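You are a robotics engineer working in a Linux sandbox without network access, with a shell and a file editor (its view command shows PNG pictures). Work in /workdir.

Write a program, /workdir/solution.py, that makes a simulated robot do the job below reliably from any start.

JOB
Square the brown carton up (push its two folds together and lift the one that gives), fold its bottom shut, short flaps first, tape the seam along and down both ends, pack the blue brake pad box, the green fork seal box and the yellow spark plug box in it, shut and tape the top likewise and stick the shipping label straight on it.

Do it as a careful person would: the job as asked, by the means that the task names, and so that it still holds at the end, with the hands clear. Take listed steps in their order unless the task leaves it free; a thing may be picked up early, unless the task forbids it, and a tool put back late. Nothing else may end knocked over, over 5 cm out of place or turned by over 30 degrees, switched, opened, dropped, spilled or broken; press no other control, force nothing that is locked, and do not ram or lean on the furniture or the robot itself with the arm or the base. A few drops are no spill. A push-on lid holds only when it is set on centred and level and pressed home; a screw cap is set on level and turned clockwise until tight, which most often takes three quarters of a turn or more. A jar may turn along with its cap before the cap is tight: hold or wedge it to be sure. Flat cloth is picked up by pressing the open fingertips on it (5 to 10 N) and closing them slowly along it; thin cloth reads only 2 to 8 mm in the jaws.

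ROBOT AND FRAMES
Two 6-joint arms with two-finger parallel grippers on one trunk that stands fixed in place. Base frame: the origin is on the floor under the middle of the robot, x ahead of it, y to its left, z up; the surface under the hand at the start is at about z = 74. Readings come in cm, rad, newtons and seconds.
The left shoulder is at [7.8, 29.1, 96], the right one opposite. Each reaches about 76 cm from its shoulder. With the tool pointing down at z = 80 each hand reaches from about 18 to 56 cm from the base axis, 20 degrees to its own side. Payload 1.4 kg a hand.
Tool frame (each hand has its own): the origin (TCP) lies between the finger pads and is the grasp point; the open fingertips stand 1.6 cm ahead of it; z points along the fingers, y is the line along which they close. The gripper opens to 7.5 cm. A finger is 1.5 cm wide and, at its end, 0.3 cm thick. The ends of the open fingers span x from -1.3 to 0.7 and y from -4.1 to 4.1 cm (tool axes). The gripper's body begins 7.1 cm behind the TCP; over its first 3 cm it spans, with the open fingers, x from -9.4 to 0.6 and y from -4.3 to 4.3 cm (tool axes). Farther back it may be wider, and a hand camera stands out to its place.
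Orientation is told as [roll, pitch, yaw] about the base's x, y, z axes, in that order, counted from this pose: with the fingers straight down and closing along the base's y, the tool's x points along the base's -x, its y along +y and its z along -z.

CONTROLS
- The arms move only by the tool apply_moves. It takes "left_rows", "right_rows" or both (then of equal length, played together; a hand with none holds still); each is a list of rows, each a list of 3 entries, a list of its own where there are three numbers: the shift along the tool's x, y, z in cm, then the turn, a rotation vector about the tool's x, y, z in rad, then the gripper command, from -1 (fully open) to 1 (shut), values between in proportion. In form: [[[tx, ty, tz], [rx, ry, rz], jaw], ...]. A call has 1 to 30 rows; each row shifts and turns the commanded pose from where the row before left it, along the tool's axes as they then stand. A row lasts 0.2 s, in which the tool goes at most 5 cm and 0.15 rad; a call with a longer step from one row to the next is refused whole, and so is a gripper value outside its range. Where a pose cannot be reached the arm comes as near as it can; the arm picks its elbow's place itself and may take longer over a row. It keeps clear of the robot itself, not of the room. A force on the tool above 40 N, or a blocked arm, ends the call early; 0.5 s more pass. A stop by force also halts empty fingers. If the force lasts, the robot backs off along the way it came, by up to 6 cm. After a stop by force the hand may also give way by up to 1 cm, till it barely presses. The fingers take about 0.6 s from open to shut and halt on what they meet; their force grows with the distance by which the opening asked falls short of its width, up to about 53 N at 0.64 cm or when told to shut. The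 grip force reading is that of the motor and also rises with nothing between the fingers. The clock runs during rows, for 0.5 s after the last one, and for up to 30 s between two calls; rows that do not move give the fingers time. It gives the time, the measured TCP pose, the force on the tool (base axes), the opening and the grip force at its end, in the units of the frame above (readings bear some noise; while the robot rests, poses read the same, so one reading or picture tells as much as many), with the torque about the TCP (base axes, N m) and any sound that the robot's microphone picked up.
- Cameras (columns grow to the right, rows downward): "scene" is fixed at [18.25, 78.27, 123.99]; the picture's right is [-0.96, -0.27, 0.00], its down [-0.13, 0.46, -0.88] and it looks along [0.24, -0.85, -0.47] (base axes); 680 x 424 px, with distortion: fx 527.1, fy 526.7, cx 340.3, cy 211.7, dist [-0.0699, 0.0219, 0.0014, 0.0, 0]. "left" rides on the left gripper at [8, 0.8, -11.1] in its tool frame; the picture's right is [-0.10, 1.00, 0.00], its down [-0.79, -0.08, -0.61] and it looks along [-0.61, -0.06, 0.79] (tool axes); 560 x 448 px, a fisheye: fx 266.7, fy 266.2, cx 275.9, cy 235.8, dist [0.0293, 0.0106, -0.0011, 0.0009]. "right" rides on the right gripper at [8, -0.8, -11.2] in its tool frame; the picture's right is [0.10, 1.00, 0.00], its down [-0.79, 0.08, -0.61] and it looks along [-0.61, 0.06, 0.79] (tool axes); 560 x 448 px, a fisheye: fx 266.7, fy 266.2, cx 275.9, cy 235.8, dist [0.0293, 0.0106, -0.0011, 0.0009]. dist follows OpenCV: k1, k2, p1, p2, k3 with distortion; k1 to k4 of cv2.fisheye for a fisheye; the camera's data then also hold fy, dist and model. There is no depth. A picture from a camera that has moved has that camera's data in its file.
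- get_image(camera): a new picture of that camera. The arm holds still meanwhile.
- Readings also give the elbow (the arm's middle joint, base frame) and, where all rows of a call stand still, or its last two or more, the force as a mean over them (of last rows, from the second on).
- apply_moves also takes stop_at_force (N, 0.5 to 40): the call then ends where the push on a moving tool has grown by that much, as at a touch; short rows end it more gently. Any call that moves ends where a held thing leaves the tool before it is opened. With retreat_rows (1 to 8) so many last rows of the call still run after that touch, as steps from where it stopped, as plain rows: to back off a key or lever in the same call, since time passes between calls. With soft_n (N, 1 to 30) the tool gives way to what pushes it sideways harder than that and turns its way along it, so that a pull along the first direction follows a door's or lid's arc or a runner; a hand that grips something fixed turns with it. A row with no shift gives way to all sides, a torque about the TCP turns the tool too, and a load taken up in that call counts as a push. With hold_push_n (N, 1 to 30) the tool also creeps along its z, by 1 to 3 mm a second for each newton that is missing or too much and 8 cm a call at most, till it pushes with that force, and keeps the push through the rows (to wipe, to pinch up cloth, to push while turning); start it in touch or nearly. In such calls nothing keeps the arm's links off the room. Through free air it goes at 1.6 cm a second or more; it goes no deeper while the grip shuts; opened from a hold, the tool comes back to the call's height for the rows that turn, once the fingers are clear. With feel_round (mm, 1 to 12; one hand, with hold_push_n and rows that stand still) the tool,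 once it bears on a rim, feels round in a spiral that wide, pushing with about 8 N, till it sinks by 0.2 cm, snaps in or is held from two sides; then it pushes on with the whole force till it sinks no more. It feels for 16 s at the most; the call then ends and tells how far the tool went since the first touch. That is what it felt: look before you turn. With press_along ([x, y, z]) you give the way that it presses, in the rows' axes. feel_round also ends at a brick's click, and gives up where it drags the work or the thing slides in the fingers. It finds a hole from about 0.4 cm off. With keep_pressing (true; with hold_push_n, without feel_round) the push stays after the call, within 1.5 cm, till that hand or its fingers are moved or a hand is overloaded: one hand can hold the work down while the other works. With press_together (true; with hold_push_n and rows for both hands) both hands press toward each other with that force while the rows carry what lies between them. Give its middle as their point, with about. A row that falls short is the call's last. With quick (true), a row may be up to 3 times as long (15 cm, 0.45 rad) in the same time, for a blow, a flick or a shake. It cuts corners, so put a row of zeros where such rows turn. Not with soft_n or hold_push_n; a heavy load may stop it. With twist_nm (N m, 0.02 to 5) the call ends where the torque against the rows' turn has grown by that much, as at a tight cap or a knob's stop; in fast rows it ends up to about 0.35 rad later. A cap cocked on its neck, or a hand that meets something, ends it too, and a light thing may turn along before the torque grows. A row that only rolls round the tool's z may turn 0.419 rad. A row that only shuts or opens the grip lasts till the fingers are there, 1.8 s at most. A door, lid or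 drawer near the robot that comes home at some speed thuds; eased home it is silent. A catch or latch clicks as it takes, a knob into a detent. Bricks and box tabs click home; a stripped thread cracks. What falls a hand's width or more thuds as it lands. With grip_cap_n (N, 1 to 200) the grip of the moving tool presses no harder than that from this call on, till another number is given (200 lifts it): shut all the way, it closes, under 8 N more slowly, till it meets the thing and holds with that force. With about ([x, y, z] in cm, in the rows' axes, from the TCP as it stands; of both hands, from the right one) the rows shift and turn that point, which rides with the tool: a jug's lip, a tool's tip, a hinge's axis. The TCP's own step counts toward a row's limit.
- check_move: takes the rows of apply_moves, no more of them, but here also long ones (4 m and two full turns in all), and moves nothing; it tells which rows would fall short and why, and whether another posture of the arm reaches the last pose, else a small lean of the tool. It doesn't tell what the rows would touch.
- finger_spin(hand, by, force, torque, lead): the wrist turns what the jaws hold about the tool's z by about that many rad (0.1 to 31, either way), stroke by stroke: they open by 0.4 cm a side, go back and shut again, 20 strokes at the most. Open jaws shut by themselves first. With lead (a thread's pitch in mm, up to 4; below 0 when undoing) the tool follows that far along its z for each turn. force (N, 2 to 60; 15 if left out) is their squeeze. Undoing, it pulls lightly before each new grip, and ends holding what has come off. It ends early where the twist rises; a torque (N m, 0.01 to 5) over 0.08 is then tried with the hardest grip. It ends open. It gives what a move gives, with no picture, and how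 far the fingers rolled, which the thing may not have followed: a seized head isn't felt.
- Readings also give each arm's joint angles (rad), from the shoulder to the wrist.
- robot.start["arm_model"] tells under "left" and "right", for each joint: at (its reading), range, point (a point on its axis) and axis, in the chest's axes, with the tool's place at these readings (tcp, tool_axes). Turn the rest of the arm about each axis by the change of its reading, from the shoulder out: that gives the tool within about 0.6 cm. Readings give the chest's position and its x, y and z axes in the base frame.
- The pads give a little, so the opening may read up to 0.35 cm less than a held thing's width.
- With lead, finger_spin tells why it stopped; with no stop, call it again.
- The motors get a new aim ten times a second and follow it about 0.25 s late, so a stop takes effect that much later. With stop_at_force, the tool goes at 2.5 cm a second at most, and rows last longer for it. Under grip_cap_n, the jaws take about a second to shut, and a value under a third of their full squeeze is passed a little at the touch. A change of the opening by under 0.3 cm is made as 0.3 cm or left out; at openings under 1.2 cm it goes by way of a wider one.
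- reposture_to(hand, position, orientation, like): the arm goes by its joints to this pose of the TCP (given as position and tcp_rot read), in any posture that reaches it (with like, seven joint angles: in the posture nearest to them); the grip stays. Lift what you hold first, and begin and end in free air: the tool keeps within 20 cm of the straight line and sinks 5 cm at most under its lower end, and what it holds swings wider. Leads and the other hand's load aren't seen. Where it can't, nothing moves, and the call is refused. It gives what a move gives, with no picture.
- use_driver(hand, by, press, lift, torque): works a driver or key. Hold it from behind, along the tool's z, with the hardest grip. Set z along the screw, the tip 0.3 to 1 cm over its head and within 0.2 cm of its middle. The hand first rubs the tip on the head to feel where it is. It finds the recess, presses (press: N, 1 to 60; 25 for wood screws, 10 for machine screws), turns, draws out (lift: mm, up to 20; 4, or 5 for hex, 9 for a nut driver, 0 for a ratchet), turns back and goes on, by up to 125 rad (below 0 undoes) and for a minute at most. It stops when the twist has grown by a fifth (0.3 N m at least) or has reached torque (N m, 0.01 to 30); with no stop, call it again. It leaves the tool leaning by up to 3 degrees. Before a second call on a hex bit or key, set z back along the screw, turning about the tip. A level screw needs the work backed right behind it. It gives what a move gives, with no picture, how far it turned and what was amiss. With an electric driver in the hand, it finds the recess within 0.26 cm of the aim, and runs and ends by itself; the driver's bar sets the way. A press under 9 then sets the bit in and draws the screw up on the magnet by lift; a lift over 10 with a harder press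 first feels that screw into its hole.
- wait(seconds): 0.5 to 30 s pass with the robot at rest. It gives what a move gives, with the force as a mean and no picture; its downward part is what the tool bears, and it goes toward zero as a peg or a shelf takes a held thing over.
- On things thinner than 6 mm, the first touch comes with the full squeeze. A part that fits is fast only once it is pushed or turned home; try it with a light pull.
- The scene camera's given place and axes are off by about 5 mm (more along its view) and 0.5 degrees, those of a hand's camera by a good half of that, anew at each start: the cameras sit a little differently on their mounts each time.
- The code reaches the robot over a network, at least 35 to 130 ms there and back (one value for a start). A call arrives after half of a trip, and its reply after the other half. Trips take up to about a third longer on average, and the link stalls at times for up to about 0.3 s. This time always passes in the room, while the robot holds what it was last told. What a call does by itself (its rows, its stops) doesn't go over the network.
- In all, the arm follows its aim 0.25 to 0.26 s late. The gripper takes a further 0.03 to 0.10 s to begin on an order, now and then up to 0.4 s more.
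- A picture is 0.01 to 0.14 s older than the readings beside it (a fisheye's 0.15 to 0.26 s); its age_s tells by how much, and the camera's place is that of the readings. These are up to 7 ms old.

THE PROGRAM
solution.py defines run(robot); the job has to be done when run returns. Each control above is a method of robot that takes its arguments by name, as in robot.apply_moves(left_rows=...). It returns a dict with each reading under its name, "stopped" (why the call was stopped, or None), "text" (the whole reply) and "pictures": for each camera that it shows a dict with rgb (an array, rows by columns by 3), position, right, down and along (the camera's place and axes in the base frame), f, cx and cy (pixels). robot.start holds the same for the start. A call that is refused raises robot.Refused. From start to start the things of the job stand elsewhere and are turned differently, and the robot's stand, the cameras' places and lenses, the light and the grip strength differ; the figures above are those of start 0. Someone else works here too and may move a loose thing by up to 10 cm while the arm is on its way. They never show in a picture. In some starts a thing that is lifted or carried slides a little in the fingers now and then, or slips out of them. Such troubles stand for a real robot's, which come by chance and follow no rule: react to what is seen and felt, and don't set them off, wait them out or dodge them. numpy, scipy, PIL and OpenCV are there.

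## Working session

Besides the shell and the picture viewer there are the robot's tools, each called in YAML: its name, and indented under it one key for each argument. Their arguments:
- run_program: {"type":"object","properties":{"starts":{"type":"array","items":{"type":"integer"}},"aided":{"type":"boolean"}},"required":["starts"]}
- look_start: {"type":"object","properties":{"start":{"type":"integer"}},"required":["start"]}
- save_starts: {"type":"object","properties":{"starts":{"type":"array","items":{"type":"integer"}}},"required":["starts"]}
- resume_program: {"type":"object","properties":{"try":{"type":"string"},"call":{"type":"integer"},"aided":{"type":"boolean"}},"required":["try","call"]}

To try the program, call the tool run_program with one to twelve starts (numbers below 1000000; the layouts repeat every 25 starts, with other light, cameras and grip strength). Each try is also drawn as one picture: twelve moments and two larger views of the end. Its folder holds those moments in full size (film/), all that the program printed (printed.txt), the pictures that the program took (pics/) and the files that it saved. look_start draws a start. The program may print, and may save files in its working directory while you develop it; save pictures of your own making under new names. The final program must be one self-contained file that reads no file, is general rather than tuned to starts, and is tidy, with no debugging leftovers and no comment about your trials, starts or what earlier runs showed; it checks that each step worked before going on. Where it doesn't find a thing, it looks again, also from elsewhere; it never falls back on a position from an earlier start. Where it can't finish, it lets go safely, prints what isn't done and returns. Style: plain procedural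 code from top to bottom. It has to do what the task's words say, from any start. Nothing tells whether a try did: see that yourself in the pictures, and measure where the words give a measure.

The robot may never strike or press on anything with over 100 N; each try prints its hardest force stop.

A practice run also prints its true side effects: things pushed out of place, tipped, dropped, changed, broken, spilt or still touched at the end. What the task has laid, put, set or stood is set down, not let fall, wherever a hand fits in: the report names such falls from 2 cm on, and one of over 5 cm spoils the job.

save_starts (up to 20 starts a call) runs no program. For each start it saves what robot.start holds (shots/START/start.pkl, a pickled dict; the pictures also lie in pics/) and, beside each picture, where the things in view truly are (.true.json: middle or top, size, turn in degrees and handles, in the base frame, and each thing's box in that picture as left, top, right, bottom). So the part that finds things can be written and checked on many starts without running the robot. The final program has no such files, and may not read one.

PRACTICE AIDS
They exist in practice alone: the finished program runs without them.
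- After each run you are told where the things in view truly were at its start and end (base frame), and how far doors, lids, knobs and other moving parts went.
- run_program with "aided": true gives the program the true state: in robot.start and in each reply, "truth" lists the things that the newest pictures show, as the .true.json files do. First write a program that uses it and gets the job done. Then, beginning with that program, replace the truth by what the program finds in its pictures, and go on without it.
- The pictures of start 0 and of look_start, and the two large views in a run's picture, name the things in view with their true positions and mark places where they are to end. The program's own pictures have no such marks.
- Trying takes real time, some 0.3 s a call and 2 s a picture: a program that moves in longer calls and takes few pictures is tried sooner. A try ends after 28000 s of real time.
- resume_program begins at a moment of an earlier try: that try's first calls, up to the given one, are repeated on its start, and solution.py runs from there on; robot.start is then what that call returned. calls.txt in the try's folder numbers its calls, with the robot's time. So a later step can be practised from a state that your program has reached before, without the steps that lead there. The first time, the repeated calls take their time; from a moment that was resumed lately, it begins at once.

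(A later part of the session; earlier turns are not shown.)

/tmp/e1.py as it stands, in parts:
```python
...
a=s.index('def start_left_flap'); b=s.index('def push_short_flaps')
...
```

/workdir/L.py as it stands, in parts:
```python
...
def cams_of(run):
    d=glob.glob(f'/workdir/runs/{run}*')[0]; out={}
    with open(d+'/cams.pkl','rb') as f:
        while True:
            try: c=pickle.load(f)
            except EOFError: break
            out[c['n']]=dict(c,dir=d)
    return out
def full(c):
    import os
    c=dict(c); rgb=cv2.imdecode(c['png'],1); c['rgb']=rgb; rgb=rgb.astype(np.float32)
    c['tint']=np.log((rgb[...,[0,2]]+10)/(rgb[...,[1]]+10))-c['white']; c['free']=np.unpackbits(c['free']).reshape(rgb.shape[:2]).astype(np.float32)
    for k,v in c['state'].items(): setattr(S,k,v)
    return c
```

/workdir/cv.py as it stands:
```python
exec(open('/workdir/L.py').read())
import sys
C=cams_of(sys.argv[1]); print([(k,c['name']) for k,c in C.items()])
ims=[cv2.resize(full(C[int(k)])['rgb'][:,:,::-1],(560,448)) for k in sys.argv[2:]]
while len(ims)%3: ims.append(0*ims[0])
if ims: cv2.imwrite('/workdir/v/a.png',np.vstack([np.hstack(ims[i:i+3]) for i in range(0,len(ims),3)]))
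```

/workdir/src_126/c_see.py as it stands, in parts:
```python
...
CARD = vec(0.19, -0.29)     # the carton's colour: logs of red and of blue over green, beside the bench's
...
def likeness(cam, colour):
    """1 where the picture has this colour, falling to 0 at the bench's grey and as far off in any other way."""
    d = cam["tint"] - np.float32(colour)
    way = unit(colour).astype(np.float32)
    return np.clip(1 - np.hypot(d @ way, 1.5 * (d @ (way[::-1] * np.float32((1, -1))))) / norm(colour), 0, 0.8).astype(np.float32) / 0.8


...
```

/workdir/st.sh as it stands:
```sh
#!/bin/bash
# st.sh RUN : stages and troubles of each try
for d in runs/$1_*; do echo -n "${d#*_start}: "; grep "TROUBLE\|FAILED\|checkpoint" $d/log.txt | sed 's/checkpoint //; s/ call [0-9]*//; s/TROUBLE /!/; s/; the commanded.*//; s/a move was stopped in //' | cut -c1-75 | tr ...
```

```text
truly, at the start (base frame, cm): brown carton middle [53.0, -27.0, 74.2], turned -90.0 degrees; blue brake pad box middle [49.1, 8.9, 75.8], turned -16.0 degrees; brown carton inside top [48.5, -27.0, 81.8], turned -90.0 degrees; green fork seal box middle [44.8, -5.4, 75.7], turned -17.0 degrees; yellow spark plug box middle [47.4, 1.6, 75.7], turned -14.0 degrees; shipping label middle [63.3, -4.3, 81.5], turned -91.0 degrees; brown carton left bottom flap middle [44.5, -23.5, 74.8], turned to 0.0 degrees (shut 90.0, open 0.0); brown carton front bottom flap middle [44.1, -27.0, 74.2], turned to 0.0 degrees (shut 90.0, open 0.0); orange spares tray middle [47.0, 1.7, 74.7], turned -106.0 degrees; brown carton left wall middle [53.0, -23.5, 74.8], turned to 2.0 degrees (shut 90.0, open 0.0); brown carton back bottom flap middle [44.1, -42.0, 75.1], turned to 0.0 degrees (shut 90.0, open 0.0); brown carton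 right bottom flap middle [44.5, -45.5, 74.4], turned to -0.0 degrees (shut 90.0, open 0.0); brown carton back wall middle [53.0, -42.0, 75.1], turned to 178.0 degrees (shut 90.0, open 0.0); brown carton left top flap middle [61.5, -23.5, 74.8], turned to 0.0 degrees (shut 90.0, open 0.0); brown carton front top flap middle [61.9, -27.0, 74.2], turned to 0.0 degrees (shut 90.0, open 0.0); brown carton right wall middle [53.0, -45.5, 74.4], turned to 2.0 degrees (shut 90.0, open 0.0)
truly, at the end (base frame, cm): brown carton middle [53.8, -23.2, 79.2], turned -57.0 degrees; shipping label middle [45.0, -28.9, 84.5], turned -147.0 degrees; brown carton back top flap middle [44.4, -29.9, 84.3], turned to 90.3 degrees (shut 90.0, open 0.0); brown carton back wall middle [41.1, -32.0, 79.2], turned to 92.1 degrees (shut 90.0, open 0.0); brown carton right top flap middle [51.3, -33.8, 83.9], turned to 90.1 degrees (shut 90.0, open 0.0); brown carton left top flap middle [43.6, -21.3, 83.9], turned to 90.3 degrees (shut 90.0, open 0.0); brown carton front top flap middle [50.6, -25.3, 84.3], turned to 90.2 degrees (shut 90.0, open 0.0); brown carton back bottom flap middle [44.4, -29.9, 74.2], turned to 90.0 degrees (shut 90.0, open 0.0); brown carton right wall middle [53.5, -37.0, 79.2], turned to 87.9 degrees (shut 90.0, open 0.0); brown carton left wall middle [41.4, -18.2, 79.2], turned to 87.9 degrees (shut 90.0, open 0.0); red tape gun middle [52.9, -63.7, 76.9], turned 0.0 degrees
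truly, parts that move: brown carton left bottom flap turns from 90 (shut) to 0 (open) degrees: 0 at the start, 0 to 155 on the way, 89.7 at the end; brown carton front bottom flap turns from 90 (shut) to 0 (open) degrees: 0 at the start, -1.4 to 90.4 on the way, 90 at the end; brown carton left wall turns from 90 (shut) to 0 (open) degrees: 2 at the start, 2 to 135 on the way, 87.9 at the end; brown carton back bottom flap turns from 90 (shut) to 0 (open) degrees: 0 at the start, 0 to 90.4 on the way, 90 at the end; brown carton right bottom flap turns from 90 (shut) to 0 (open) degrees: -0 at the start, -0.1 to 154.4 on the way, 89.7 at the end; brown carton back wall turns from 90 (shut) to 0 (open) degrees: 178 at the start, 45 to 178 on the way, 92.1 at the end; brown carton left top flap turns from 90 (shut) to 0 (open) degrees: 0 at the start, 0 to 149.3 on the way, 90.3 at the end; brown carton front top flap turns from 90 (shut) to 0 (open) degrees: 0 at the start, 0 to 90.3 on the way, 90.2 at the end

start 407: the program ran to its end; ended at 2070 s after 1103 calls; force stops 0; side effects: none; picture: runs/128_start407/film.png
truly, at the start (base frame, cm): brown carton middle [53.0, -17.0, 74.2], turned -90.0 degrees; blue brake pad box middle [45.7, 26.5, 75.8], turned 6.0 degrees; brown carton inside top [48.5, -17.0, 81.8], turned -90.0 degrees; green fork seal box middle [46.9, 11.7, 75.7], turned 5.0 degrees; yellow spark plug box middle [46.8, 19.1, 75.7], turned 7.0 degrees; shipping label middle [63.1, 6.1, 81.5], turned -107.0 degrees; brown carton left bottom flap middle [44.5, -13.5, 74.8], turned to 0.0 degrees (shut 90.0, open 0.0); brown carton front bottom flap middle [44.1, -17.0, 74.2], turned to 0.0 degrees (shut 90.0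, open 0.0); brown carton left wall middle [53.0, -13.5, 74.8], turned to 2.0 degrees (shut 90.0, open 0.0); brown carton back bottom flap middle [44.1, -32.0, 75.1], turned to 0.0 degrees (shut 90.0, open 0.0); brown carton right bottom flap middle [44.5, -35.5, 74.4], turned to -0.0 degrees (shut 90.0, open 0.0); brown carton back wall middle [53.0, -32.0, 75.1], turned to 178.0 degrees (shut 90.0, open 0.0); brown carton left top flap middle [61.5, -13.5, 74.8], turned to 0.0 degrees (shut 90.0, open 0.0); brown carton front top flap middle [61.9, -17.0, 74.2], turned to 0.0 degrees (shut 90.0, open 0.0); brown carton right wall middle [53.0, -35.5, 74.4], turned to 2.0 degrees (shut 90.0, open 0.0); orange spares tray middle [46.4, 19.1, 74.7], turned -84.0 degrees
truly, at the end (base frame, cm): brown carton middle [53.6, -18.1, 79.2], turned -59.0 degrees; shipping label middle [44.8, -23.5, 84.5], turned -148.0 degrees; brown carton back top flap middle [44.0, -24.5, 84.3], turned to 90.3 degrees (shut 90.0, open 0.0); brown carton back wall middle [40.7, -26.5, 79.2], turned to 91.9 degrees (shut 90.0, open 0.0); brown carton right top flap middle [50.9, -28.6, 83.9], turned to 90.0 degrees (shut 90.0, open 0.0); brown carton right wall middle [53.0, -31.8, 79.2], turned to 88.1 degrees (shut 90.0, open 0.0); brown carton left top flap middle [43.4, -15.9, 83.9], turned to 90.2 degrees (shut 90.0, open 0.0); brown carton back bottom flap middle [44.0, -24.5, 74.2], turned to 90.0 degrees (shut 90.0, open 0.0); brown carton front top flap middle [50.3, -20.0, 84.3], turned to 90.2 degrees (shut 90.0, open 0.0); orange spares tray middle [46.4, 19.1, 74.7], turned -84.0 degrees; red tape gun middle [55.3, -53.8, 76.9], turned 6.0 degrees; brown carton left wall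 middle [41.3, -12.7, 79.2], turned to 88.1 degrees (shut 90.0, open 0.0)
truly, parts that move: brown carton left bottom flap turns from 90 (shut) to 0 (open) degrees: 0 at the start, 0 to 156.3 on the way, 89.7 at the end; brown carton front bottom flap turns from 90 (shut) to 0 (open) degrees: 0 at the start, -2.4 to 90.5 on the way, 90 at the end; brown carton left wall turns from 90 (shut) to 0 (open) degrees: 2 at the start, 2 to 133.1 on the way, 88.1 at the end; brown carton back bottom flap turns from 90 (shut) to 0 (open) degrees: 0 at the start, -1.8 to 90.4 on the way, 90 at the end; brown carton right bottom flap turns from 90 (shut) to 0 (open) degrees: -0 at the start, -0.1 to 153.5 on the way, 89.7 at the end; brown carton back wall turns from 90 (shut) to 0 (open) degrees: 178 at the start, 46.9 to 178 on the way, 91.9 at the end; brown carton left top flap turns from 90 (shut) to 0 (open) degrees: 0 at the start, 0 to 149.2 on the way, 90.2 at the end; brown carton front top flap turns from 90 (shut) to 0 (open) degrees: 0 at the start, 0 to 90.3 on the way, 90.2 at the end

start 408: the program ran to its end; ended at 2029 s after 1098 calls; force stops 0; side effects: none; picture: runs/128_start408/film.png
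truly, at the start (base frame, cm): brown carton middle [47.2, -21.6, 74.2], turned -90.0 degrees; blue brake pad box middle [42.3, 1.6, 75.8], turned -169.0 degrees; brown carton inside top [42.7, -21.6, 81.8], turned -90.0 degrees; green fork seal box middle [39.8, 16.3, 75.7], turned -170.0 degrees; yellow spark plug box middle [40.5, 8.8, 75.7], turned -168.0 degrees; shipping label middle [57.1, 6.7, 81.5], turned -79.0 degrees; brown carton left bottom flap middle [38.7, -18.1, 74.8], turned to 0.0 degrees (shut 90.0, open 0.0); brown carton front bottom flap middle [38.3, -21.6, 74.2], turned to 0.0 degrees (shut 90.0, open 0.0); brown carton left wall middle [47.2, -18.1, 74.8], turned to 2.0 degrees (shut 90.0, open 0.0); brown carton back bottom flap middle [38.3, -36.6, 75.1], turned to 0.0 degrees (shut 90.0, open 0.0); brown carton right bottom flap middle [38.7, -40.1, 74.4], turned to -0.0 degrees (shut 90.0, open 0.0); brown carton back wall middle [47.2, -36.6, 75.1], turned to 178.0 degrees (shut 90.0, open 0.0); brown carton left top flap middle [55.7, -18.1, 74.8], turned to 0.0 degrees (shut 90.0, open 0.0); brown carton front top flap middle [56.0, -21.6, 74.2], turned to 0.0 degrees (shut 90.0, open 0.0); brown carton right wall middle [47.2, -40.1, 74.4], turned to 2.0 degrees (shut 90.0, open 0.0); brown carton back top flap middle [56.1, -36.6, 75.1], turned to 0.0 degrees (shut 90.0, open 0.0)
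truly, at the end (base frame, cm): brown carton middle [52.0, -17.0, 79.2], turned -58.0 degrees; shipping label middle [43.3, -22.6, 84.5], turned -147.0 degrees; brown carton back top flap middle [42.5, -23.7, 84.3], turned to 90.3 degrees (shut 90.0, open 0.0); brown carton back wall middle [39.3, -25.7, 79.2], turned to 92.6 degrees (shut 90.0, open 0.0); brown carton right top flap middle [49.4, -27.7, 83.9], turned to 90.1 degrees (shut 90.0, open 0.0); brown carton right wall middle [51.6, -30.9, 79.2], turned to 87.4 degrees (shut 90.0, open 0.0); red tape gun middle [48.6, -54.9, 76.9], turned -7.0 degrees; brown carton left top flap middle [41.8, -15.0, 83.9], turned to 90.2 degrees (shut 90.0, open 0.0); brown carton back bottom flap middle [42.5, -23.7, 74.2], turned to 90.0 degrees (shut 90.0, open 0.0); brown carton front top flap middle [48.7, -19.0, 84.3], turned to 90.2 degrees (shut 90.0, open 0.0); brown carton left wall middle [39.7, -11.9, 79.2], turned to 87.4 degrees (shut 90.0, open 0.0); orange spares tray middle [40.9, 8.9, 74.7], turned 101.0 degrees
truly, parts that move: brown carton left bottom flap turns from 90 (shut) to 0 (open) degrees: 0 at the start, -0.1 to 154.9 on the way, 89.7 at the end; brown carton front bottom flap turns from 90 (shut) to 0 (open) degrees: 0 at the start, -2.4 to 90.4 on the way, 90 at the end; brown carton left wall turns from 90 (shut) to 0 (open) degrees: 2 at the start, 2 to 131.7 on the way, 87.4 at the end; brown carton back bottom flap turns from 90 (shut) to 0 (open) degrees: 0 at the start, -2.1 to 90.4 on the way, 90 at the end; brown carton right bottom flap turns from 90 (shut) to 0 (open) degrees: -0 at the start, -0 to 153.9 on the way, 89.7 at the end; brown carton back wall turns from 90 (shut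) to 0 (open) degrees: 178 at the start, 48.3 to 178 on the way, 92.6 at the end; brown carton left top flap turns from 90 (shut) to 0 (open) degrees: 0 at the start, 0 to 148.6 on the way, 90.2 at the end; brown carton front top flap turns from 90 (shut) to 0 (open) degrees: 0 at the start, 0 to 90.3 on the way, 90.2 at the end

start 410: the program ran to its end; ended at 2096 s after 1107 calls; force stops 1, the hardest at 40 N; side effects: none; picture: runs/128_start410/film.png
truly, at the start (base frame, cm): brown carton middle [47.6, -22.4, 74.2], turned -90.0 degrees; blue brake pad box middle [40.3, 12.7, 75.8], turned 3.0 degrees; brown carton inside top [43.1, -22.4, 81.8], turned -90.0 degrees; green fork seal box middle [40.8, -2.2, 75.7], turned 2.0 degrees; yellow spark plug box middle [41.1, 5.3, 75.7], turned 4.0 degrees; shipping label middle [58.3, 1.6, 81.5], turned -75.0 degrees; orange spares tray middle [40.7, 5.2, 74.7], turned -87.0 degrees; brown carton left bottom flap middle [39.0, -18.9, 74.8], turned to 0.0 degrees (shut 90.0, open 0.0); brown carton front bottom flap middle [38.7, -22.4, 74.2], turned to 0.0 degrees (shut 90.0, open 0.0); brown carton left wall middle [47.5, -18.9, 74.8], turned to 2.0 degrees (shut 90.0, open 0.0); brown carton back bottom flap middle [38.7, -37.4, 75.1], turned to 0.0 degrees (shut 90.0, open 0.0); label feeder middle [60.8, 2.3, 77.7], turned -75.0 degrees; brown carton back wall middle [47.6, -37.4, 75.1], turned to 178.0 degrees (shut 90.0, open 0.0); brown carton left top flap middle [56.0, -18.9, 74.8], turned to 0.0 degrees (shut 90.0, open 0.0); brown carton front top flap middle [56.4, -22.4, 74.2], turned to 0.0 degrees (shut 90.0, open 0.0); brown carton back top flap middle [56.5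, -37.4, 75.1], turned to 0.0 degrees (shut 90.0, open 0.0)
truly, at the end (base frame, cm): brown carton middle [52.7, -18.8, 79.2], turned -60.0 degrees; shipping label middle [43.8, -24.1, 84.5], turned -148.0 degrees; brown carton back top flap middle [43.1, -25.2, 84.3], turned to 90.3 degrees (shut 90.0, open 0.0); brown carton back wall middle [39.8, -27.1, 79.2], turned to 92.6 degrees (shut 90.0, open 0.0); brown carton right top flap middle [49.9, -29.4, 83.9], turned to 90.0 degrees (shut 90.0, open 0.0); brown carton right wall middle [51.9, -32.6, 79.2], turned to 87.4 degrees (shut 90.0, open 0.0); brown carton left top flap middle [42.7, -16.5, 83.9], turned to 90.0 degrees (shut 90.0, open 0.0); brown carton front top flap middle [49.4, -20.7, 84.3], turned to 90.2 degrees (shut 90.0, open 0.0); red tape gun middle [52.7, -54.3, 76.9], turned -2.0 degrees; brown carton left wall middle [40.6, -13.3, 79.2], turned to 87.4 degrees (shut 90.0, open 0.0); orange spares tray middle [40.7, 5.2, 74.7], turned -87.0 degrees
truly, parts that move: brown carton left bottom flap turns from 90 (shut) to 0 (open) degrees: 0 at the start, 0 to 154.4 on the way, 89.7 at the end; brown carton front bottom flap turns from 90 (shut) to 0 (open) degrees: 0 at the start, -1.6 to 90.4 on the way, 90 at the end; brown carton left wall turns from 90 (shut) to 0 (open) degrees: 2 at the start, 2 to 132.7 on the way, 87.4 at the end; brown carton back bottom flap turns from 90 (shut) to 0 (open) degrees: 0 at the start, -1.5 to 90.4 on the way, 90 at the end; brown carton back wall turns from 90 (shut) to 0 (open) degrees: 178 at the start, 47.3 to 178 on the way, 92.6 at the end; brown carton left top flap turns from 90 (shut) to 0 (open) degrees: 0 at the start, 0 to 148.8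 on the way, 90 at the end; brown carton front top flap turns from 90 (shut) to 0 (open) degrees: 0 at the start, 0 to 90.3 on the way, 90.2 at the end; brown carton back top flap turns from 90 (shut) to 0 (open) degrees: 0 at the start, -0.8 to 90.4 on the way, 90.3 at the end

start 411: the program ran to its end; ended at 2084 s after 1078 calls; force stops 1, the hardest at 40 N; side effects: none; picture: runs/128_start411/film.png
truly, at the start (base frame, cm): brown carton middle [43.0, -22.0, 74.2], turned -90.0 degrees; blue brake pad box middle [34.9, 12.7, 75.8], turned 5.0 degrees; brown carton inside top [38.5, -22.0, 81.8], turned -90.0 degrees; green fork seal box middle [35.9, -2.1, 75.7], turned 4.0 degrees; yellow spark plug box middle [35.9, 5.3, 75.7], turned 6.0 degrees; shipping label middle [52.9, 3.3, 81.5], turned -112.0 degrees; brown carton left bottom flap middle [34.5, -18.5, 74.8], turned to 0.0 degrees (shut 90.0, open 0.0); brown carton front bottom flap middle [34.1, -22.0, 74.2], turned to 0.0 degrees (shut 90.0, open 0.0); brown carton left wall middle [43.0, -18.5, 74.8], turned to 2.0 degrees (shut 90.0, open 0.0); brown carton back bottom flap middle [34.1, -37.0, 75.1], turned to 0.0 degrees (shut 90.0, open 0.0); brown carton left top flap middle [51.5, -18.5, 74.8], turned to 0.0 degrees (shut 90.0, open 0.0); brown carton back wall middle [43.0, -37.0, 75.1], turned to 178.0 degrees (shut 90.0, open 0.0); brown carton front top flap middle [51.9, -22.0, 74.2], turned to 0.0 degrees (shut 90.0, open 0.0); brown carton right bottom flap middle [34.5, -40.5, 74.4], turned to -0.0 degrees (shut 90.0, open 0.0); brown carton right wall middle [43.0, -40.5, 74.4], turned to 2.0 degrees (shut 90.0, open 0.0); brown carton back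 top flap middle [51.9, -37.0, 75.1], turned to 0.0 degrees (shut 90.0, open 0.0)
truly, at the end (base frame, cm): brown carton middle [50.8, -18.6, 79.2], turned -58.0 degrees; shipping label middle [41.9, -23.9, 84.5], turned -148.0 degrees; brown carton back top flap middle [41.3, -25.1, 84.3], turned to 90.3 degrees (shut 90.0, open 0.0); brown carton back wall middle [38.0, -27.1, 79.2], turned to 92.1 degrees (shut 90.0, open 0.0); brown carton right top flap middle [48.2, -29.2, 83.9], turned to 90.0 degrees (shut 90.0, open 0.0); red tape gun middle [42.1, -57.8, 76.9], turned 13.0 degrees; brown carton right wall middle [50.3, -32.4, 79.2], turned to 87.9 degrees (shut 90.0, open 0.0); brown carton left top flap middle [40.7, -16.6, 83.9], turned to 90.3 degrees (shut 90.0, open 0.0); brown carton front top flap middle [47.6, -20.6, 84.3], turned to 90.2 degrees (shut 90.0, open 0.0); brown carton back bottom flap middle [41.3, -25.1, 74.2], turned to 90.0 degrees (shut 90.0, open 0.0); brown carton left wall middle [38.6, -13.4, 79.2], turned to 87.9 degrees (shut 90.0, open 0.0); orange spares tray middle [35.5, 5.3, 74.7], turned -85.0 degrees
truly, parts that move: brown carton left bottom flap turns from 90 (shut) to 0 (open) degrees: 0 at the start, -0.1 to 157.1 on the way, 89.7 at the end; brown carton front bottom flap turns from 90 (shut) to 0 (open) degrees: 0 at the start, -1.5 to 90.5 on the way, 90 at the end; brown carton left wall turns from 90 (shut) to 0 (open) degrees: 2 at the start, 2 to 135 on the way, 87.9 at the end; brown carton back bottom flap turns from 90 (shut) to 0 (open) degrees: 0 at the start, -1.5 to 90.5 on the way, 90 at the end; brown carton left top flap turns from 90 (shut) to 0 (open) degrees: 0 at the start, 0 to 149.4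 on the way, 90.3 at the end; brown carton back wall turns from 90 (shut) to 0 (open) degrees: 178 at the start, 45 to 178 on the way, 92.1 at the end; brown carton front top flap turns from 90 (shut) to 0 (open) degrees: 0 at the start, 0 to 90.3 on the way, 90.2 at the end; brown carton right bottom flap turns from 90 (shut) to 0 (open) degrees: -0 at the start, -0.3 to 156 on the way, 89.7 at the end

start 412: the program ran to its end; ended at 2063 s after 1121 calls; force stops 0; side effects: none; picture: runs/128_start412/film.png
truly, at the start (base frame, cm): brown carton middle [48.0, -7.0, 74.2], turned -90.0 degrees; blue brake pad box middle [42.0, 28.5, 75.8], turned 0.0 degrees; brown carton inside top [43.5, -7.0, 81.8], turned -90.0 degrees; green fork seal box middle [41.7, 13.6, 75.7], turned -1.0 degrees; yellow spark plug box middle [42.4, 21.0, 75.7], turned 1.0 degrees; shipping label middle [55.1, 20.9, 81.5], turned -91.0 degrees; orange spares tray middle [42.0, 21.0, 74.7], turned -90.0 degrees; brown carton left bottom flap middle [39.5, -3.5, 74.8], turned to 0.0 degrees (shut 90.0, open 0.0); brown carton front bottom flap middle [39.1, -7.0, 74.2], turned to 0.0 degrees (shut 90.0, open 0.0); brown carton back bottom flap middle [39.1, -22.0, 75.1], turned to 0.0 degrees (shut 90.0, open 0.0); label feeder middle [57.7, 20.8, 77.7], turned -91.0 degrees; brown carton left wall middle [48.0, -3.5, 74.8], turned to 2.0 degrees (shut 90.0, open 0.0); brown carton back wall middle [48.0, -22.0, 75.1], turned to 178.0 degrees (shut 90.0, open 0.0); brown carton left top flap middle [56.5, -3.5, 74.8], turned to 0.0 degrees (shut 90.0, open 0.0); brown carton front top flap middle [56.9, -7.0, 74.2], turned to 0.0 degrees (shut 90.0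, open 0.0); brown carton back top flap middle [56.9, -22.0, 75.1], turned to 0.0 degrees (shut 90.0, open 0.0)
truly, at the end (base frame, cm): brown carton middle [52.6, -17.6, 79.2], turned -57.0 degrees; shipping label middle [43.9, -23.2, 84.5], turned -147.0 degrees; brown carton back top flap middle [43.2, -24.5, 84.3], turned to 90.3 degrees (shut 90.0, open 0.0); brown carton back wall middle [40.0, -26.5, 79.2], turned to 92.5 degrees (shut 90.0, open 0.0); brown carton right top flap middle [50.2, -28.4, 83.9], turned to 90.1 degrees (shut 90.0, open 0.0); red tape gun middle [47.9, -44.2, 76.9], turned -22.0 degrees; orange spares tray middle [42.0, 21.0, 74.7], turned -90.0 degrees; brown carton right wall middle [52.4, -31.5, 79.2], turned to 87.5 degrees (shut 90.0, open 0.0); brown carton left top flap middle [42.4, -15.8, 83.8], turned to 91.1 degrees (shut 90.0, open 0.0); brown carton front top flap middle [49.3, -19.7, 84.3], turned to 90.2 degrees (shut 90.0, open 0.0); brown carton left wall middle [40.2, -12.7, 79.2], turned to 87.5 degrees (shut 90.0, open 0.0); label feeder middle [57.7, 20.8, 77.7], turned -91.0 degrees
truly, parts that move: brown carton left bottom flap turns from 90 (shut) to 0 (open) degrees: 0 at the start, 0 to 158 on the way, 89.7 at the end; brown carton front bottom flap turns from 90 (shut) to 0 (open) degrees: 0 at the start, -1.7 to 90.4 on the way, 90 at the end; brown carton back bottom flap turns from 90 (shut) to 0 (open) degrees: 0 at the start, -1.7 to 90.4 on the way, 90 at the end; brown carton left wall turns from 90 (shut) to 0 (open) degrees: 2 at the start, 2 to 133.8 on the way, 87.5 at the end; brown carton back wall turns from 90 (shut) to 0 (open) degrees: 178 at the start, 46.2 to 178 on the way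, 92.5 at the end; brown carton left top flap turns from 90 (shut) to 0 (open) degrees: 0 at the start, 0 to 150.3 on the way, 91.1 at the end; brown carton front top flap turns from 90 (shut) to 0 (open) degrees: 0 at the start, 0 to 90.3 on the way, 90.2 at the end; brown carton back top flap turns from 90 (shut) to 0 (open) degrees: 0 at the start, -1.7 to 90.4 on the way, 90.3 at the end

start 414: the program ran to its end; ended at 888 s after 472 calls; force stops 0; side effects: none; picture: runs/128_start414/film.png
truly, at the start (base frame, cm): brown carton middle [52.3, -20.9, 74.2], turned -93.0 degrees; blue brake pad box middle [51.0, 21.0, 75.8], turned -7.0 degrees; brown carton inside top [47.9, -20.7, 81.8], turned -93.0 degrees; green fork seal box middle [48.8, 6.3, 75.7], turned -8.0 degrees; yellow spark plug box middle [50.4, 13.5, 75.7], turned -6.0 degrees; shipping label middle [65.0, 8.0, 81.5], turned -86.0 degrees; brown carton left bottom flap middle [44.0, -16.9, 74.8], turned to 0.0 degrees (shut 90.0, open 0.0); brown carton front bottom flap middle [43.4, -20.4, 74.2], turned to 0.0 degrees (shut 90.0, open 0.0); brown carton left wall middle [52.5, -17.4, 74.8], turned to 2.0 degrees (shut 90.0, open 0.0); brown carton back bottom flap middle [42.6, -35.4, 75.1], turned to 0.0 degrees (shut 90.0, open 0.0); brown carton back wall middle [51.5, -35.9, 75.1], turned to 178.0 degrees (shut 90.0, open 0.0); brown carton left top flap middle [61.0, -17.8, 74.8], turned to 0.0 degrees (shut 90.0, open 0.0); brown carton front top flap middle [61.2, -21.4, 74.2], turned to 0.0 degrees (shut 90.0, open 0.0); orange spares tray middle [50.0, 13.6, 74.7], turned -97.0 degrees; brown carton back top flap middle [60.4, -36.3, 75.1],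 turned to 0.0 degrees (shut 90.0, open 0.0)
truly, at the end (base frame, cm): brown carton middle [41.0, -28.1, 86.6], turned -57.0 degrees; blue brake pad box middle [51.0, 21.0, 75.8], turned -7.0 degrees; brown carton inside top [47.4, -23.9, 91.1], turned -57.0 degrees; green fork seal box middle [48.8, 6.3, 75.7], turned -8.0 degrees; yellow spark plug box middle [50.4, 13.5, 75.7], turned -6.0 degrees; shipping label middle [65.0, 8.0, 81.5], turned -86.0 degrees; brown carton left bottom flap middle [43.4, -17.4, 91.1], turned to 93.7 degrees (shut 90.0, open 0.0); brown carton left wall middle [41.2, -14.2, 86.6], turned to 92.4 degrees (shut 90.0, open 0.0); brown carton front bottom flap middle [43.3, -26.6, 94.3], turned to 46.6 degrees (shut 90.0, open 0.0); brown carton back bottom flap middle [51.2, -20.7, 94.3], turned to 46.7 degrees (shut 90.0, open 0.0); red tape gun middle [63.1, -63.1, 76.7], turned 154.0 degrees; brown carton back wall middle [53.5, -19.2, 86.6], turned to 87.6 degrees (shut 90.0, open 0.0); brown carton left top flap middle [41.2, -14.2, 78.2], turned to 0.0 degrees (shut 90.0, open 0.0); brown carton right bottom flap middle [51.1, -29.9, 91.0], turned to 94.3 degrees (shut 90.0, open 0.0); brown carton front top flap middle [41.0, -28.0, 77.8], turned to 1.1 degrees (shut 90.0, open 0.0); brown carton back top flap middle [53.5, -19.2, 77.8], turned to 0.8 degrees (shut 90.0, open 0.0)
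truly, parts that move: brown carton left bottom flap turns from 90 (shut) to 0 (open) degrees: 0 at the start, -0.3 to 155.1 on the way, 93.7 at the end; brown carton front bottom flap turns from 90 (shut) to 0 (open) degrees: 0 at the start, -1.8 to 82.6 on the way, 46.6 at the end; brown carton left wall turns from 90 (shut) to 0 (open) degrees: 2 at the start, 2 to 135 on the way, 92.4 at the end; brown carton back bottom flap turns from 90 (shut) to 0 (open) degrees: 0 at the start, -1.2 to 80.9 on the way, 46.7 at the end; brown carton back wall turns from 90 (shut) to 0 (open) degrees: 178 at the start, 45 to 178 on the way, 87.6 at the end; brown carton left top flap turns from 90 (shut) to 0 (open) degrees: 0 at the start, 0 to 0 on the way, 0 at the end; brown carton front top flap turns from 90 (shut) to 0 (open) degrees: 0 at the start, 0 to 1.4 on the way, 1.1 at the end; brown carton back top flap turns from 90 (shut) to 0 (open) degrees: 0 at the start, 0 to 1.5 on the way, 0.8 at the end
FAILED taped there is no room to turn the gun over

start 415: the program ran to its end; ended at 2173 s after 1114 calls; force stops 1, the hardest at 40 N; side effects: none; picture: runs/128_start415/film.png
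truly, at the start (base frame, cm): brown carton middle [53.0, -12.0, 74.2], turned -90.0 degrees; blue brake pad box middle [47.0, 24.5, 75.8], turned -8.0 degrees; brown carton inside top [48.5, -12.0, 81.8], turned -90.0 degrees; green fork seal box middle [44.6, 9.8, 75.7], turned -9.0 degrees; yellow spark plug box middle [46.3, 17.0, 75.7], turned -7.0 degrees; shipping label middle [62.2, 11.2, 81.5], turned -109.0 degrees; brown carton front bottom flap middle [44.1, -12.0, 74.2], turned to 0.0 degrees (shut 90.0, open 0.0); brown carton left bottom flap middle [44.5, -8.5, 74.8], turned to 0.0 degrees (shut 90.0, open 0.0); brown carton back bottom flap middle [44.1, -27.0, 75.1], turned to 0.0 degrees (shut 90.0, open 0.0); brown carton left wall middle [53.0, -8.5, 74.8], turned to 2.0 degrees (shut 90.0, open 0.0); brown carton back wall middle [53.0, -27.0, 75.1], turned to 178.0 degrees (shut 90.0, open 0.0); brown carton left top flap middle [61.5, -8.5, 74.8], turned to 0.0 degrees (shut 90.0, open 0.0); brown carton front top flap middle [61.9, -12.0, 74.2], turned to 0.0 degrees (shut 90.0, open 0.0); brown carton back top flap middle [61.9, -27.0, 75.1], turned to 0.0 degrees (shut 90.0, open 0.0); orange spares tray middle [45.9, 17.0, 74.7], turned -98.0 degrees
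truly, at the end (base frame, cm): brown carton middle [54.0, -17.8, 79.2], turned -57.0 degrees; shipping label middle [45.5, -23.7, 84.5], turned -146.0 degrees; brown carton back top flap middle [44.7, -24.6, 84.3], turned to 90.3 degrees (shut 90.0, open 0.0); brown carton back wall middle [41.5, -26.7, 79.2], turned to 92.6 degrees (shut 90.0, open 0.0); brown carton right top flap middle [51.6, -28.5, 83.9], turned to 90.0 degrees (shut 90.0, open 0.0); brown carton right wall middle [53.8, -31.6, 79.2], turned to 87.4 degrees (shut 90.0, open 0.0); brown carton left top flap middle [43.8, -16.0, 83.9], turned to 90.2 degrees (shut 90.0, open 0.0); orange spares tray middle [45.9, 17.0, 74.7], turned -98.0 degrees; brown carton front top flap middle [50.8, -19.9, 84.3], turned to 90.2 degrees (shut 90.0, open 0.0); red tape gun middle [54.3, -52.5, 76.9], turned 9.0 degrees; brown carton left wall middle [41.6, -12.9, 79.2], turned to 87.4 degrees (shut 90.0, open 0.0)
truly, parts that move: brown carton front bottom flap turns from 90 (shut) to 0 (open) degrees: 0 at the start, -1.9 to 90.5 on the way, 90 at the end; brown carton left bottom flap turns from 90 (shut) to 0 (open) degrees: 0 at the start, 0 to 157.2 on the way, 89.7 at the end; brown carton back bottom flap turns from 90 (shut) to 0 (open) degrees: 0 at the start, -1.6 to 90.4 on the way, 90 at the end; brown carton left wall turns from 90 (shut) to 0 (open) degrees: 2 at the start, 2 to 135 on the way, 87.4 at the end; brown carton back wall turns from 90 (shut) to 0 (open) degrees: 178 at the start, 45 to 178 on the way, 92.6 at the end; brown carton left top flap turns from 90 (shut) to 0 (open) degrees: 0 at the start, 0 to 149.2 on the way, 90.2 at the end; brown carton front top flap turns from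 90 (shut) to 0 (open) degrees: 0 at the start, 0 to 90.3 on the way, 90.2 at the end; brown carton back top flap turns from 90 (shut) to 0 (open) degrees: 0 at the start, -1.1 to 90.4 on the way, 90.3 at the end

start 417: the program ran to its end; ended at 2108 s after 1116 calls; force stops 0; side effects: none; picture: runs/128_start417/film.png
truly, at the start (base frame, cm): brown carton middle [48.0, -27.0, 74.2], turned -90.0 degrees; blue brake pad box middle [50.1, 11.2, 75.8], turned -90.0 degrees; brown carton inside top [43.5, -27.0, 81.8], turned -90.0 degrees; green fork seal box middle [35.2, 11.5, 75.7], turned -91.0 degrees; yellow spark plug box middle [42.6, 10.8, 75.7], turned -88.0 degrees; shipping label middle [57.9, -7.0, 81.5], turned -89.0 degrees; brown carton left bottom flap middle [39.5, -23.5, 74.8], turned to 0.0 degrees (shut 90.0, open 0.0); brown carton front bottom flap middle [39.1, -27.0, 74.2], turned to 0.0 degrees (shut 90.0, open 0.0); brown carton back bottom flap middle [39.1, -42.0, 75.1], turned to 0.0 degrees (shut 90.0, open 0.0); brown carton left wall middle [48.0, -23.5, 74.8], turned to 2.0 degrees (shut 90.0, open 0.0); brown carton right bottom flap middle [39.5, -45.5, 74.4], turned to -0.0 degrees (shut 90.0, open 0.0); brown carton back wall middle [48.0, -42.0, 75.1], turned to 178.0 degrees (shut 90.0, open 0.0); brown carton left top flap middle [56.5, -23.5, 74.8], turned to 0.0 degrees (shut 90.0, open 0.0); brown carton right wall middle [48.0, -45.5, 74.4], turned to 2.0 degrees (shut 90.0, open 0.0); brown carton front top flap middle [56.9, -27.0, 74.2], turned to 0.0 degrees (shut 90.0, open 0.0); orange spares tray middle [42.6, 11.2, 74.7], turned -180.0 degrees
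truly, at the end (base frame, cm): brown carton middle [50.7, -18.6, 79.2], turned -50.0 degrees; shipping label middle [42.7, -25.2, 84.5], turned -138.0 degrees; brown carton back top flap middle [42.4, -26.6, 84.3], turned to 90.3 degrees (shut 90.0, open 0.0); brown carton back wall middle [39.5, -29.0, 79.2], turned to 92.5 degrees (shut 90.0, open 0.0); brown carton right top flap middle [49.8, -29.5, 83.9], turned to 90.0 degrees (shut 90.0, open 0.0); brown carton left top flap middle [40.4, -18.1, 83.9], turned to 90.2 degrees (shut 90.0, open 0.0); brown carton front top flap middle [47.8, -21.1, 84.3], turned to 90.2 degrees (shut 90.0, open 0.0); brown carton back bottom flap middle [42.4, -26.6, 74.2], turned to 90.0 degrees (shut 90.0, open 0.0); brown carton right wall middle [52.4, -32.3, 79.2], turned to 87.5 degrees (shut 90.0, open 0.0); brown carton left wall middle [37.8, -15.3, 79.2], turned to 87.5 degrees (shut 90.0, open 0.0); orange spares tray middle [42.6, 11.2, 74.7], turned -180.0 degrees
truly, parts that move: brown carton left bottom flap turns from 90 (shut) to 0 (open) degrees: 0 at the start, 0 to 156.8 on the way, 89.7 at the end; brown carton front bottom flap turns from 90 (shut) to 0 (open) degrees: 0 at the start, -2.4 to 90.5 on the way, 90 at the end; brown carton back bottom flap turns from 90 (shut) to 0 (open) degrees: 0 at the start, -2 to 90.4 on the way, 90 at the end; brown carton left wall turns from 90 (shut) to 0 (open) degrees: 2 at the start, 2 to 133.7 on the way, 87.5 at the end; brown carton right bottom flap turns from 90 (shut) to 0 (open) degrees: -0 at the start, -0.4 to 160.7 on the way, 89.7 at the end; brown carton back wall turns from 90 (shut) to 0 (open) degrees: 178 at the start, 46.3 to 178 on the way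, 92.5 at the end; brown carton left top flap turns from 90 (shut) to 0 (open) degrees: 0 at the start, 0 to 149.3 on the way, 90.2 at the end; brown carton right wall turns from 90 (shut) to 0 (open) degrees: 2 at the start, 2 to 133.7 on the way, 87.5 at the end
```

```bash
cd /workdir; ./st.sh 128 | sed 's/ready;square;stand;/rss;/; s/upright;blue;green;yellow;/ubgy;/' | cut -c1-300; grep -c . runs/128_start405/log.txt; head -20 runs/128_start405/log.txt | cut -c1-200; for s in 406 410 411 415; do grep -B1 "passed its limit" runs/128_start$s/log.txt | sed 's/  */ /g; s/\[ /[/g' | cut -c1-170; done
```

```text
402: rss;folded;taped;ubgy;topfolded;toptaped;label;home;
404: rss;folded;taped;ubgy;topfolded;toptaped;label;home;
405: FAILED ready the flat carton was not found;
406: rss;folded;taped;ubgy;topfolded;toptaped;label;home;
407: rss;folded;taped;ubgy;topfolded;toptaped;label;home;
408: rss;!a move was out of reach;folded;taped;upright;blue;green;!the yellow box has moved;yellow;topfolded;toptaped;label;home;
410: rss;folded;taped;upright;!row 2 (right hand): the held thing left the tool;blue;green;yellow;topfolded;toptaped;label;home;
411: rss;folded;taped;ubgy;topfolded;toptaped;label;home;
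412: rss;folded;taped;upright;blue;green;!the yellow box has moved;yellow;topfolded;toptaped;label;home;
414: rss;folded;!row 1 (right hand): the held thing left the tool;!there is no room to turn the gun over;!there is no room to turn the gun over;!there is no room to turn the gun over;FAILED taped there is no room to turn the gun over;
415: rss;folded;taped;upright;blue;!the green box has moved;green;yellow;topfolded;toptaped;label;home;
417: rss;folded;taped;ubgy;topfolded;toptaped;!row 3 (left hand): the arm was blocked (hand on something outside);label;home;
9
flat carton 43.0 -29.5 0.0 0.42
regain left True 0.1/1
regain right True 0.1/1
calibration [ 42.04 -21.41   0.51] [0.97 0.   0.   0.13 0.06 0.   0.01 0.01 0.03 0.01 0.02 1.   0.99 0.98 0.99 1.   0.96 1.   1.   1.   0.97]
flat carton 42.5 -30.0 0.0 0.85
calibration [ 41.96 -21.4    0.5 ] [0.95 0.   0.03 0.15 0.06 0.   0.03 0.01 0.01 0.03 0.03 0.94 0.85 0.91 0.95 1.   0.99 1.   1.   1.   0.99]
flat carton 42.5 -30.0 0.0 0.86
calibration [ 41.8  -21.15   0.85] [0.99 0.   0.01 0.15 0.08 0.   0.03 0.01 0.   0.01 0.02 0.94 0.82 0.91 0.95 1.   0.99 0.99 1.   1.   0.97]
FAILED ready the flat carton was not found
dab #1047 L[27.3 36.2 98.5] e[-0.3 0. 0. ] F[1 0 0] g1.2 R[42.3 -25.6 84.5] e[-0.2 -0.2 -0.1] F[0 0 12] g3.0 [45.0, -28.9, 84.5] yaw -147.0 tilt 0 [84.4, 84.5] [53.8, -23
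 !! 1050 ['0.4/1', '3.3/3'] stopped in row 3 (right hand): the force on the tool passed its limit at 40 N (the readings are from after the stop); the commanded pose is no
dab #1066 L[27.5 36.1 98.8] e[-0.1 -0. 0.3] F[0 0 -1] g1.1 R[41. -21.4 84.3] e[-0.4 0. -0.3] F[2 -1 14] g2.9 [43.8, -24.1, 84.5] yaw -148.0 tilt 0 [84.4, 84.6] [52.7, -18
 !! 1069 ['0.6/1', '2.6/3'] stopped in row 3 (right hand): the force on the tool passed its limit at 40 N (the readings are from after the stop); the commanded pose is no
dab #1020 L[39.9 -19.9 85.2] e[0. 0.2 0.2] F[3 -2 1] g0.0 R[44.4 -27.2 84.5] e[-0.1 -0. -0.1] F[2 -1 14] g3.0 [41.9, -23.9, 85.1] yaw -148.0 tilt 0 [84.5, 85.8] [50.8, -1
 !! 1023 ['1.5/1', '2.7/3'] stopped in row 3 (right hand): the force on the tool passed its limit at 40 N (the readings are from after the stop); the commanded pose is no
dab #1073 L[27.6 36.2 98.6] e[0. 0. 0.1] F[1 -1 -1] g1.2 R[43.2 -21.2 84.4] e[-0.4 0.1 -0.1] F[1 -1 11] g3.0 [45.5, -23.7, 84.5] yaw -146.0 tilt 0 [84.4, 84.5] [54.0, -17
 !! 1076 ['0.7/1', '2.9/3'] stopped in row 3 (right hand): the force on the tool passed its limit at 40 N (the readings are from after the stop); the commanded pose is no
```

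```bash
cd /workdir && cat src/d_cal.py
```

```text
# ---------------------------------------------------------------- calibration

ARM_SPREAD = np.r_[[0.8] * 3, [0.3] * 3, [2.5] * 6, [0.25] * 3, [0.35] * 3]


def spot_flat_carton(cams):
    """x, y and heading of the flat carton's front wall, roughly."""
    view = plan_view(cams, [likeness(cam, CARD) for cam in cams], TABLE + 0.8)
    (x, y, yaw), score = best_match([view], lambda a, b: [rectangle(a, b, (25, 37), 2)], 25, range(-40, 41, 4))
    log("flat carton", x, y, yaw, round(float(score), 2))
    return vec(x - 7.5 * sin(yaw), y + 7.5 * cos(yaw), yaw) if score > 0.3 else None


def survey_poses(hand, cam, flat, count):
    """Tool poses, as unlike each other as can be, from which the hand's camera sees the whole flat carton."""
    rng = np.random.default_rng(0)
    middle, R = lying(*flat, 2)
    rim = middle + np.array([(a * 12.6, b * 18.5, 0) for a in (-1, 0, 1) for b in (-1, -0.5, 0, 0.5, 1) if max(abs(a), abs(b)) == 1]) @ R.T
    options = []
    for _ in range(2500):
        goal = (vec(rng.uniform(26, middle[0] + 10), middle[1] + rng.uniform(-22, 22), rng.uniform(89, 103)),
                tool(rng.uniform(-60, 45) if hand == "left" else rng.uniform(-45, 60), rng.uniform(-10, 50), rng.uniform(-70, 70), rng.uniform(-40, 40)))
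        q, margin = solve(hand, goal)
        if margin > 0.2 and q[2] < 2.4 and sample(cam["free"], project(placed(cam, S.cal[hand], goal), rim)).mean() > 0.8:
            options.append((q * (2, 2, 2, 1, 1, 0.6), goal))
    if len(options) < count:
        raise Trouble("the carton cannot be seen from within reach")
    chosen = [0]
    while len(chosen) < count:
        chosen.append(int(np.argmax([min(norm(q - options[k][0]) for k in chosen) for q, _ in options])))
    order, q = [], solve(hand, S.aim[hand])[0] * (2, 2, 2, 1, 1, 0.6)
    while chosen:
        k = min(chosen, key=lambda k: norm(options[k][0] - q))
        chosen.remove(k)
        q = options[k][0]
        order.append(options[k][1])
    return order


def fit_cameras(cams, flat):
    """Fit the carton's place and the errors of the cameras and of the arms that bear them. Gives the place and the shares met."""
    names = sorted({cam["name"] for cam in cams})
    fields = [likeness(cam, CARD) for cam in cams]
    free = {name: np.arange(12 * (name == "scene"), 18) for name in names}
    ends = np.cumsum([3] + [len(free[name]) for name in names])

    def cal(x, name):
        full, k = np.zeros(18), names.index(name)
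        full[free[name]] = x[ends[k]:ends[k + 1]]
        return full

    def build(x):
        return panels(lying(*x[:3], 2), 2), [placed(cam, cal(x, cam["name"])) for cam in cams]

    prior = np.concatenate([flat] + [np.zeros(6) if name == "scene" else np.r_[0, 0, 0, 0, -1.0, np.zeros(13)] for name in names])
    spread = np.concatenate([(5, 5, 5)] + [np.full(6, 0.55) if name == "scene" else ARM_SPREAD for name in names])
    x = np.concatenate([flat] + [S.cal[name][free[name]] for name in names])
    x, shares = fit(build, x, prior, spread, fields, (40, 40, 25, 15, 8, 5, 3, 3), step=1.5)
    log("calibration", x[:3], shares)
    return x[:3], {name: cal(x, name) for name in names}, shares


def calibrate():
    """Learn where the hands truly are from views of the flat carton. Gives the carton's place."""
    first = [develop(name, S.last["pictures"][name]) for name in HANDS]
    for cam in first:
        learn_eye(cam)
    flat = spot_flat_carton(first + [develop("scene", S.last["pictures"]["scene"])])
    for attempt in range(3):
        swing(**PARK)
        if flat is None or attempt:
            flat = spot_flat_carton([look(name) for name in S.cal])
        if flat is None:
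            continue
        cams = [look("scene")]
        for hand, cam in zip(HANDS, first):
            for goal in survey_poses(hand, cam, flat, 10):
                swing(**{hand: goal})
                stay(hand)
                cams.append(look(hand))
            swing(**{hand: PARK[hand]})
        flat, cal, shares = fit_cameras(cams, flat)
        if np.sum(shares[1:] < 0.6) <= 1:
            for name in cal:
                q = solve(name, S.aim[name])[0] if name in HANDS else None
                S.cal[name] = cal[name]
                if name in HANDS:
                    S.aim[name] = calibrated(name, q, cal[name])
            return flat
    raise Trouble("the flat carton was not found")
```

```bash
cd /workdir && python3 cv.py 128_start405 | tr -d "'" | grep -o "([0-9]*, [a-z]*)" | head -8 | tr '\n' ' '; sed -n 1,97p src/c_see.py; python3 - <<'EOF'
exec(open('/workdir/L.py').read())
C=cams_of('128_start405'); ks=[k for k,c in C.items() if c['name']=='left'][:3]
ims=[];
for k in ks:
    c=full(C[k]); print(k,c['white']); ims.append(np.vstack([c['rgb'][:,:,::-1],cv2.cvtColor(np.uint8(likeness(c,CARD)*200*c['free']+50*(1-c['free'])),cv2.COLOR_GRAY2BGR)]))
cv2.imwrite('v/a.png',np.hstack(ims))
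EOF
```

```text
(4, scene) (7, left) (10, left) (13, left) (16, left) (19, left) (22, left) (25, left) 

# ---------------------------------------------------------------- seeing

TABLE = 74.0
CARD = vec(0.19, -0.29)     # the carton's colour: logs of red and of blue over green, beside the bench's
RED, ORANGE = -2, -38       # hues: the directions of such colours


def project(cam, points):
    c = (np.atleast_2d(points) - cam["position"]) @ cam["axes"]
    k = cam["dist"]
    if cam["fisheye"]:
        r = np.hypot(c[:, 0], c[:, 1]) + 1e-9
        t = np.arctan2(r, c[:, 2])
        g = np.minimum(t * (1 + k[0] * t**2 + k[1] * t**4 + k[2] * t**6 + k[3] * t**8), 4) / r
        x, y = c[:, 0] * g, c[:, 1] * g
    else:
        a, b = (c[:, :2] / np.maximum(c[:, 2:], 1.0)).T
        r2 = np.minimum(a * a + b * b, 1.5)
        g = 1 + k[0] * r2 + k[1] * r2**2 + k[4] * r2**3
        x, y = a * g + 2 * k[2] * a * b + k[3] * (r2 + 2 * a * a), b * g + k[2] * (r2 + 2 * b * b) + 2 * k[3] * a * b
    return np.column_stack([cam["f"] * x + cam["cx"], cam["fy"] * y + cam["cy"]])


def rays(cam, px):
    px = np.atleast_2d(np.asarray(px, float))
    x, y = (px[:, 0] - cam["cx"]) / cam["f"], (px[:, 1] - cam["cy"]) / cam["fy"]
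    k = cam["dist"]
    if cam["fisheye"]:
        t = r = np.hypot(x, y) + 1e-9
        for _ in range(8):
            t = r / (1 + k[0] * t**2 + k[1] * t**4 + k[2] * t**6 + k[3] * t**8)
        c = np.column_stack([np.sin(t) * x / r, np.sin(t) * y / r, np.cos(t)])
    else:
        a, b = x, y
        for _ in range(8):
            r2 = a * a + b * b
            g = 1 + k[0] * r2 + k[1] * r2**2 + k[4] * r2**3
            a, b = (x - 2 * k[2] * a * b - k[3] * (r2 + 2 * a * a)) / g, (y - k[2] * (r2 + 2 * b * b) - 2 * k[3] * a * b) / g
        c = unit(np.column_stack([a, b, np.ones_like(a)]))
    return c @ cam["axes"].T


def sample(image, px):
    """The image's values at pixels (any shape by 2); 0 outside it."""
    flat = np.asarray(px, np.float32).reshape(-1, 2)
    rows = np.resize(flat, (len(flat) // 1000 + 1, 1000, 2))
    return cv2.remap(image, rows, None, cv2.INTER_LINEAR).reshape(-1, *image.shape[2:])[:len(flat)].reshape(px.shape[:-1] + image.shape[2:])


def placed(cam, cal, goal=None):
    """The picture with its camera where a calibration puts it (or where it would be with the tool at goal)."""
    p, R = goal or (calibrated(cam["name"], cam["joints"], cal) if cam["name"] in HANDS else (np.zeros(3), np.eye(3)))
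    return dict(cam, position=p + R @ (cam["mount"][0] + cal[12:15]), axes=R @ turn(cal[15:18]) @ cam["mount"][1])


def develop(name, picture):
    """A picture with its camera's true place, its colours beside the bench's, and where the robot does not hide the room."""
    axes = Rotation.from_matrix(np.column_stack([picture[k] for k in ("right", "down", "along")])).as_matrix()
    p, R = reading(name) if name in HANDS else (np.zeros(3), np.eye(3))
    cam = dict(picture, name=name, fisheye=picture.get("model") == "fisheye", mount=(R.T @ (picture["position"] - p), R.T @ axes),
               joints=joints(name) if name in HANDS else None)
    cam = placed(cam, S.cal[name])
    rgb = picture["rgb"].astype(np.float32)
    free = np.ones(rgb.shape[:2], np.uint8)
    for hand in HANDS:
        own = hand == name
        parts = hand_parts(pose(hand), opening(hand))
        load = [pose(hand)[0] + S.held[hand][::len(S.held[hand]) // 60 + 1] @ pose(hand)[1].T] if S.thing[hand] and not own else []
        for part in parts[:4] if own else parts + arm_parts(hand) + load:
            dense = (part[:, None] + (part[None] - part[:, None]) * np.linspace(0, 0.5, 4)[:, None, None, None]).reshape(-1, 3)
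            dense = dense[unit(dense - cam["position"]) @ cam["axes"][:, 2] > 0.1]
            if len(dense):
                cv2.fillConvexPoly(free, cv2.convexHull(project(cam, dense).clip(-3000, 3000).astype(np.int32)), 0)
    if cam["fisheye"]:
        v, u = np.indices(free.shape)
        free[np.hypot(u - cam["cx"], v - cam["cy"]) > 1.13 * cam["f"]] = 0
    cam["free"] = cv2.erode(free, np.ones((5, 5), np.uint8), borderValue=0).astype(np.float32)
    tint = np.log((rgb[..., [0, 2]] + 10) / (rgb[..., [1]] + 10))
    grey = (rgb[..., 1] > 110) & (rgb.max(2) < 252) & (norm(tint - (0.03, -0.07), axis=2) < 0.17) & (free > 0)
    if grey.sum() > 2000:
        S.white[name] = np.median(tint[grey], axis=0)
    cam["tint"] = tint - S.white.get(name, np.zeros(2, np.float32))
    return cam


def learn_eye(cam):
    """Note how far inside the part of the picture that the hand leaves free each pixel lies."""
    inside = np.pad(cam["free"], 1).astype(np.uint8)
    room = cv2.distanceTransform(inside, cv2.DIST_L2, 3) - cv2.distanceTransform(1 - inside, cv2.DIST_L2, 3)
    S.eye[cam["name"]] = {k: v for k, v in cam.items() if k not in ("rgb", "tint", "free")} | {"room": room[1:-1, 1:-1]}


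def look(name):
    return develop(name, S.robot.get_image(camera=name)["pictures"][name])

7 [-0.08 -0.11]
10 [-0.09 -0.13]
13 [-0.09 -0.15]
```

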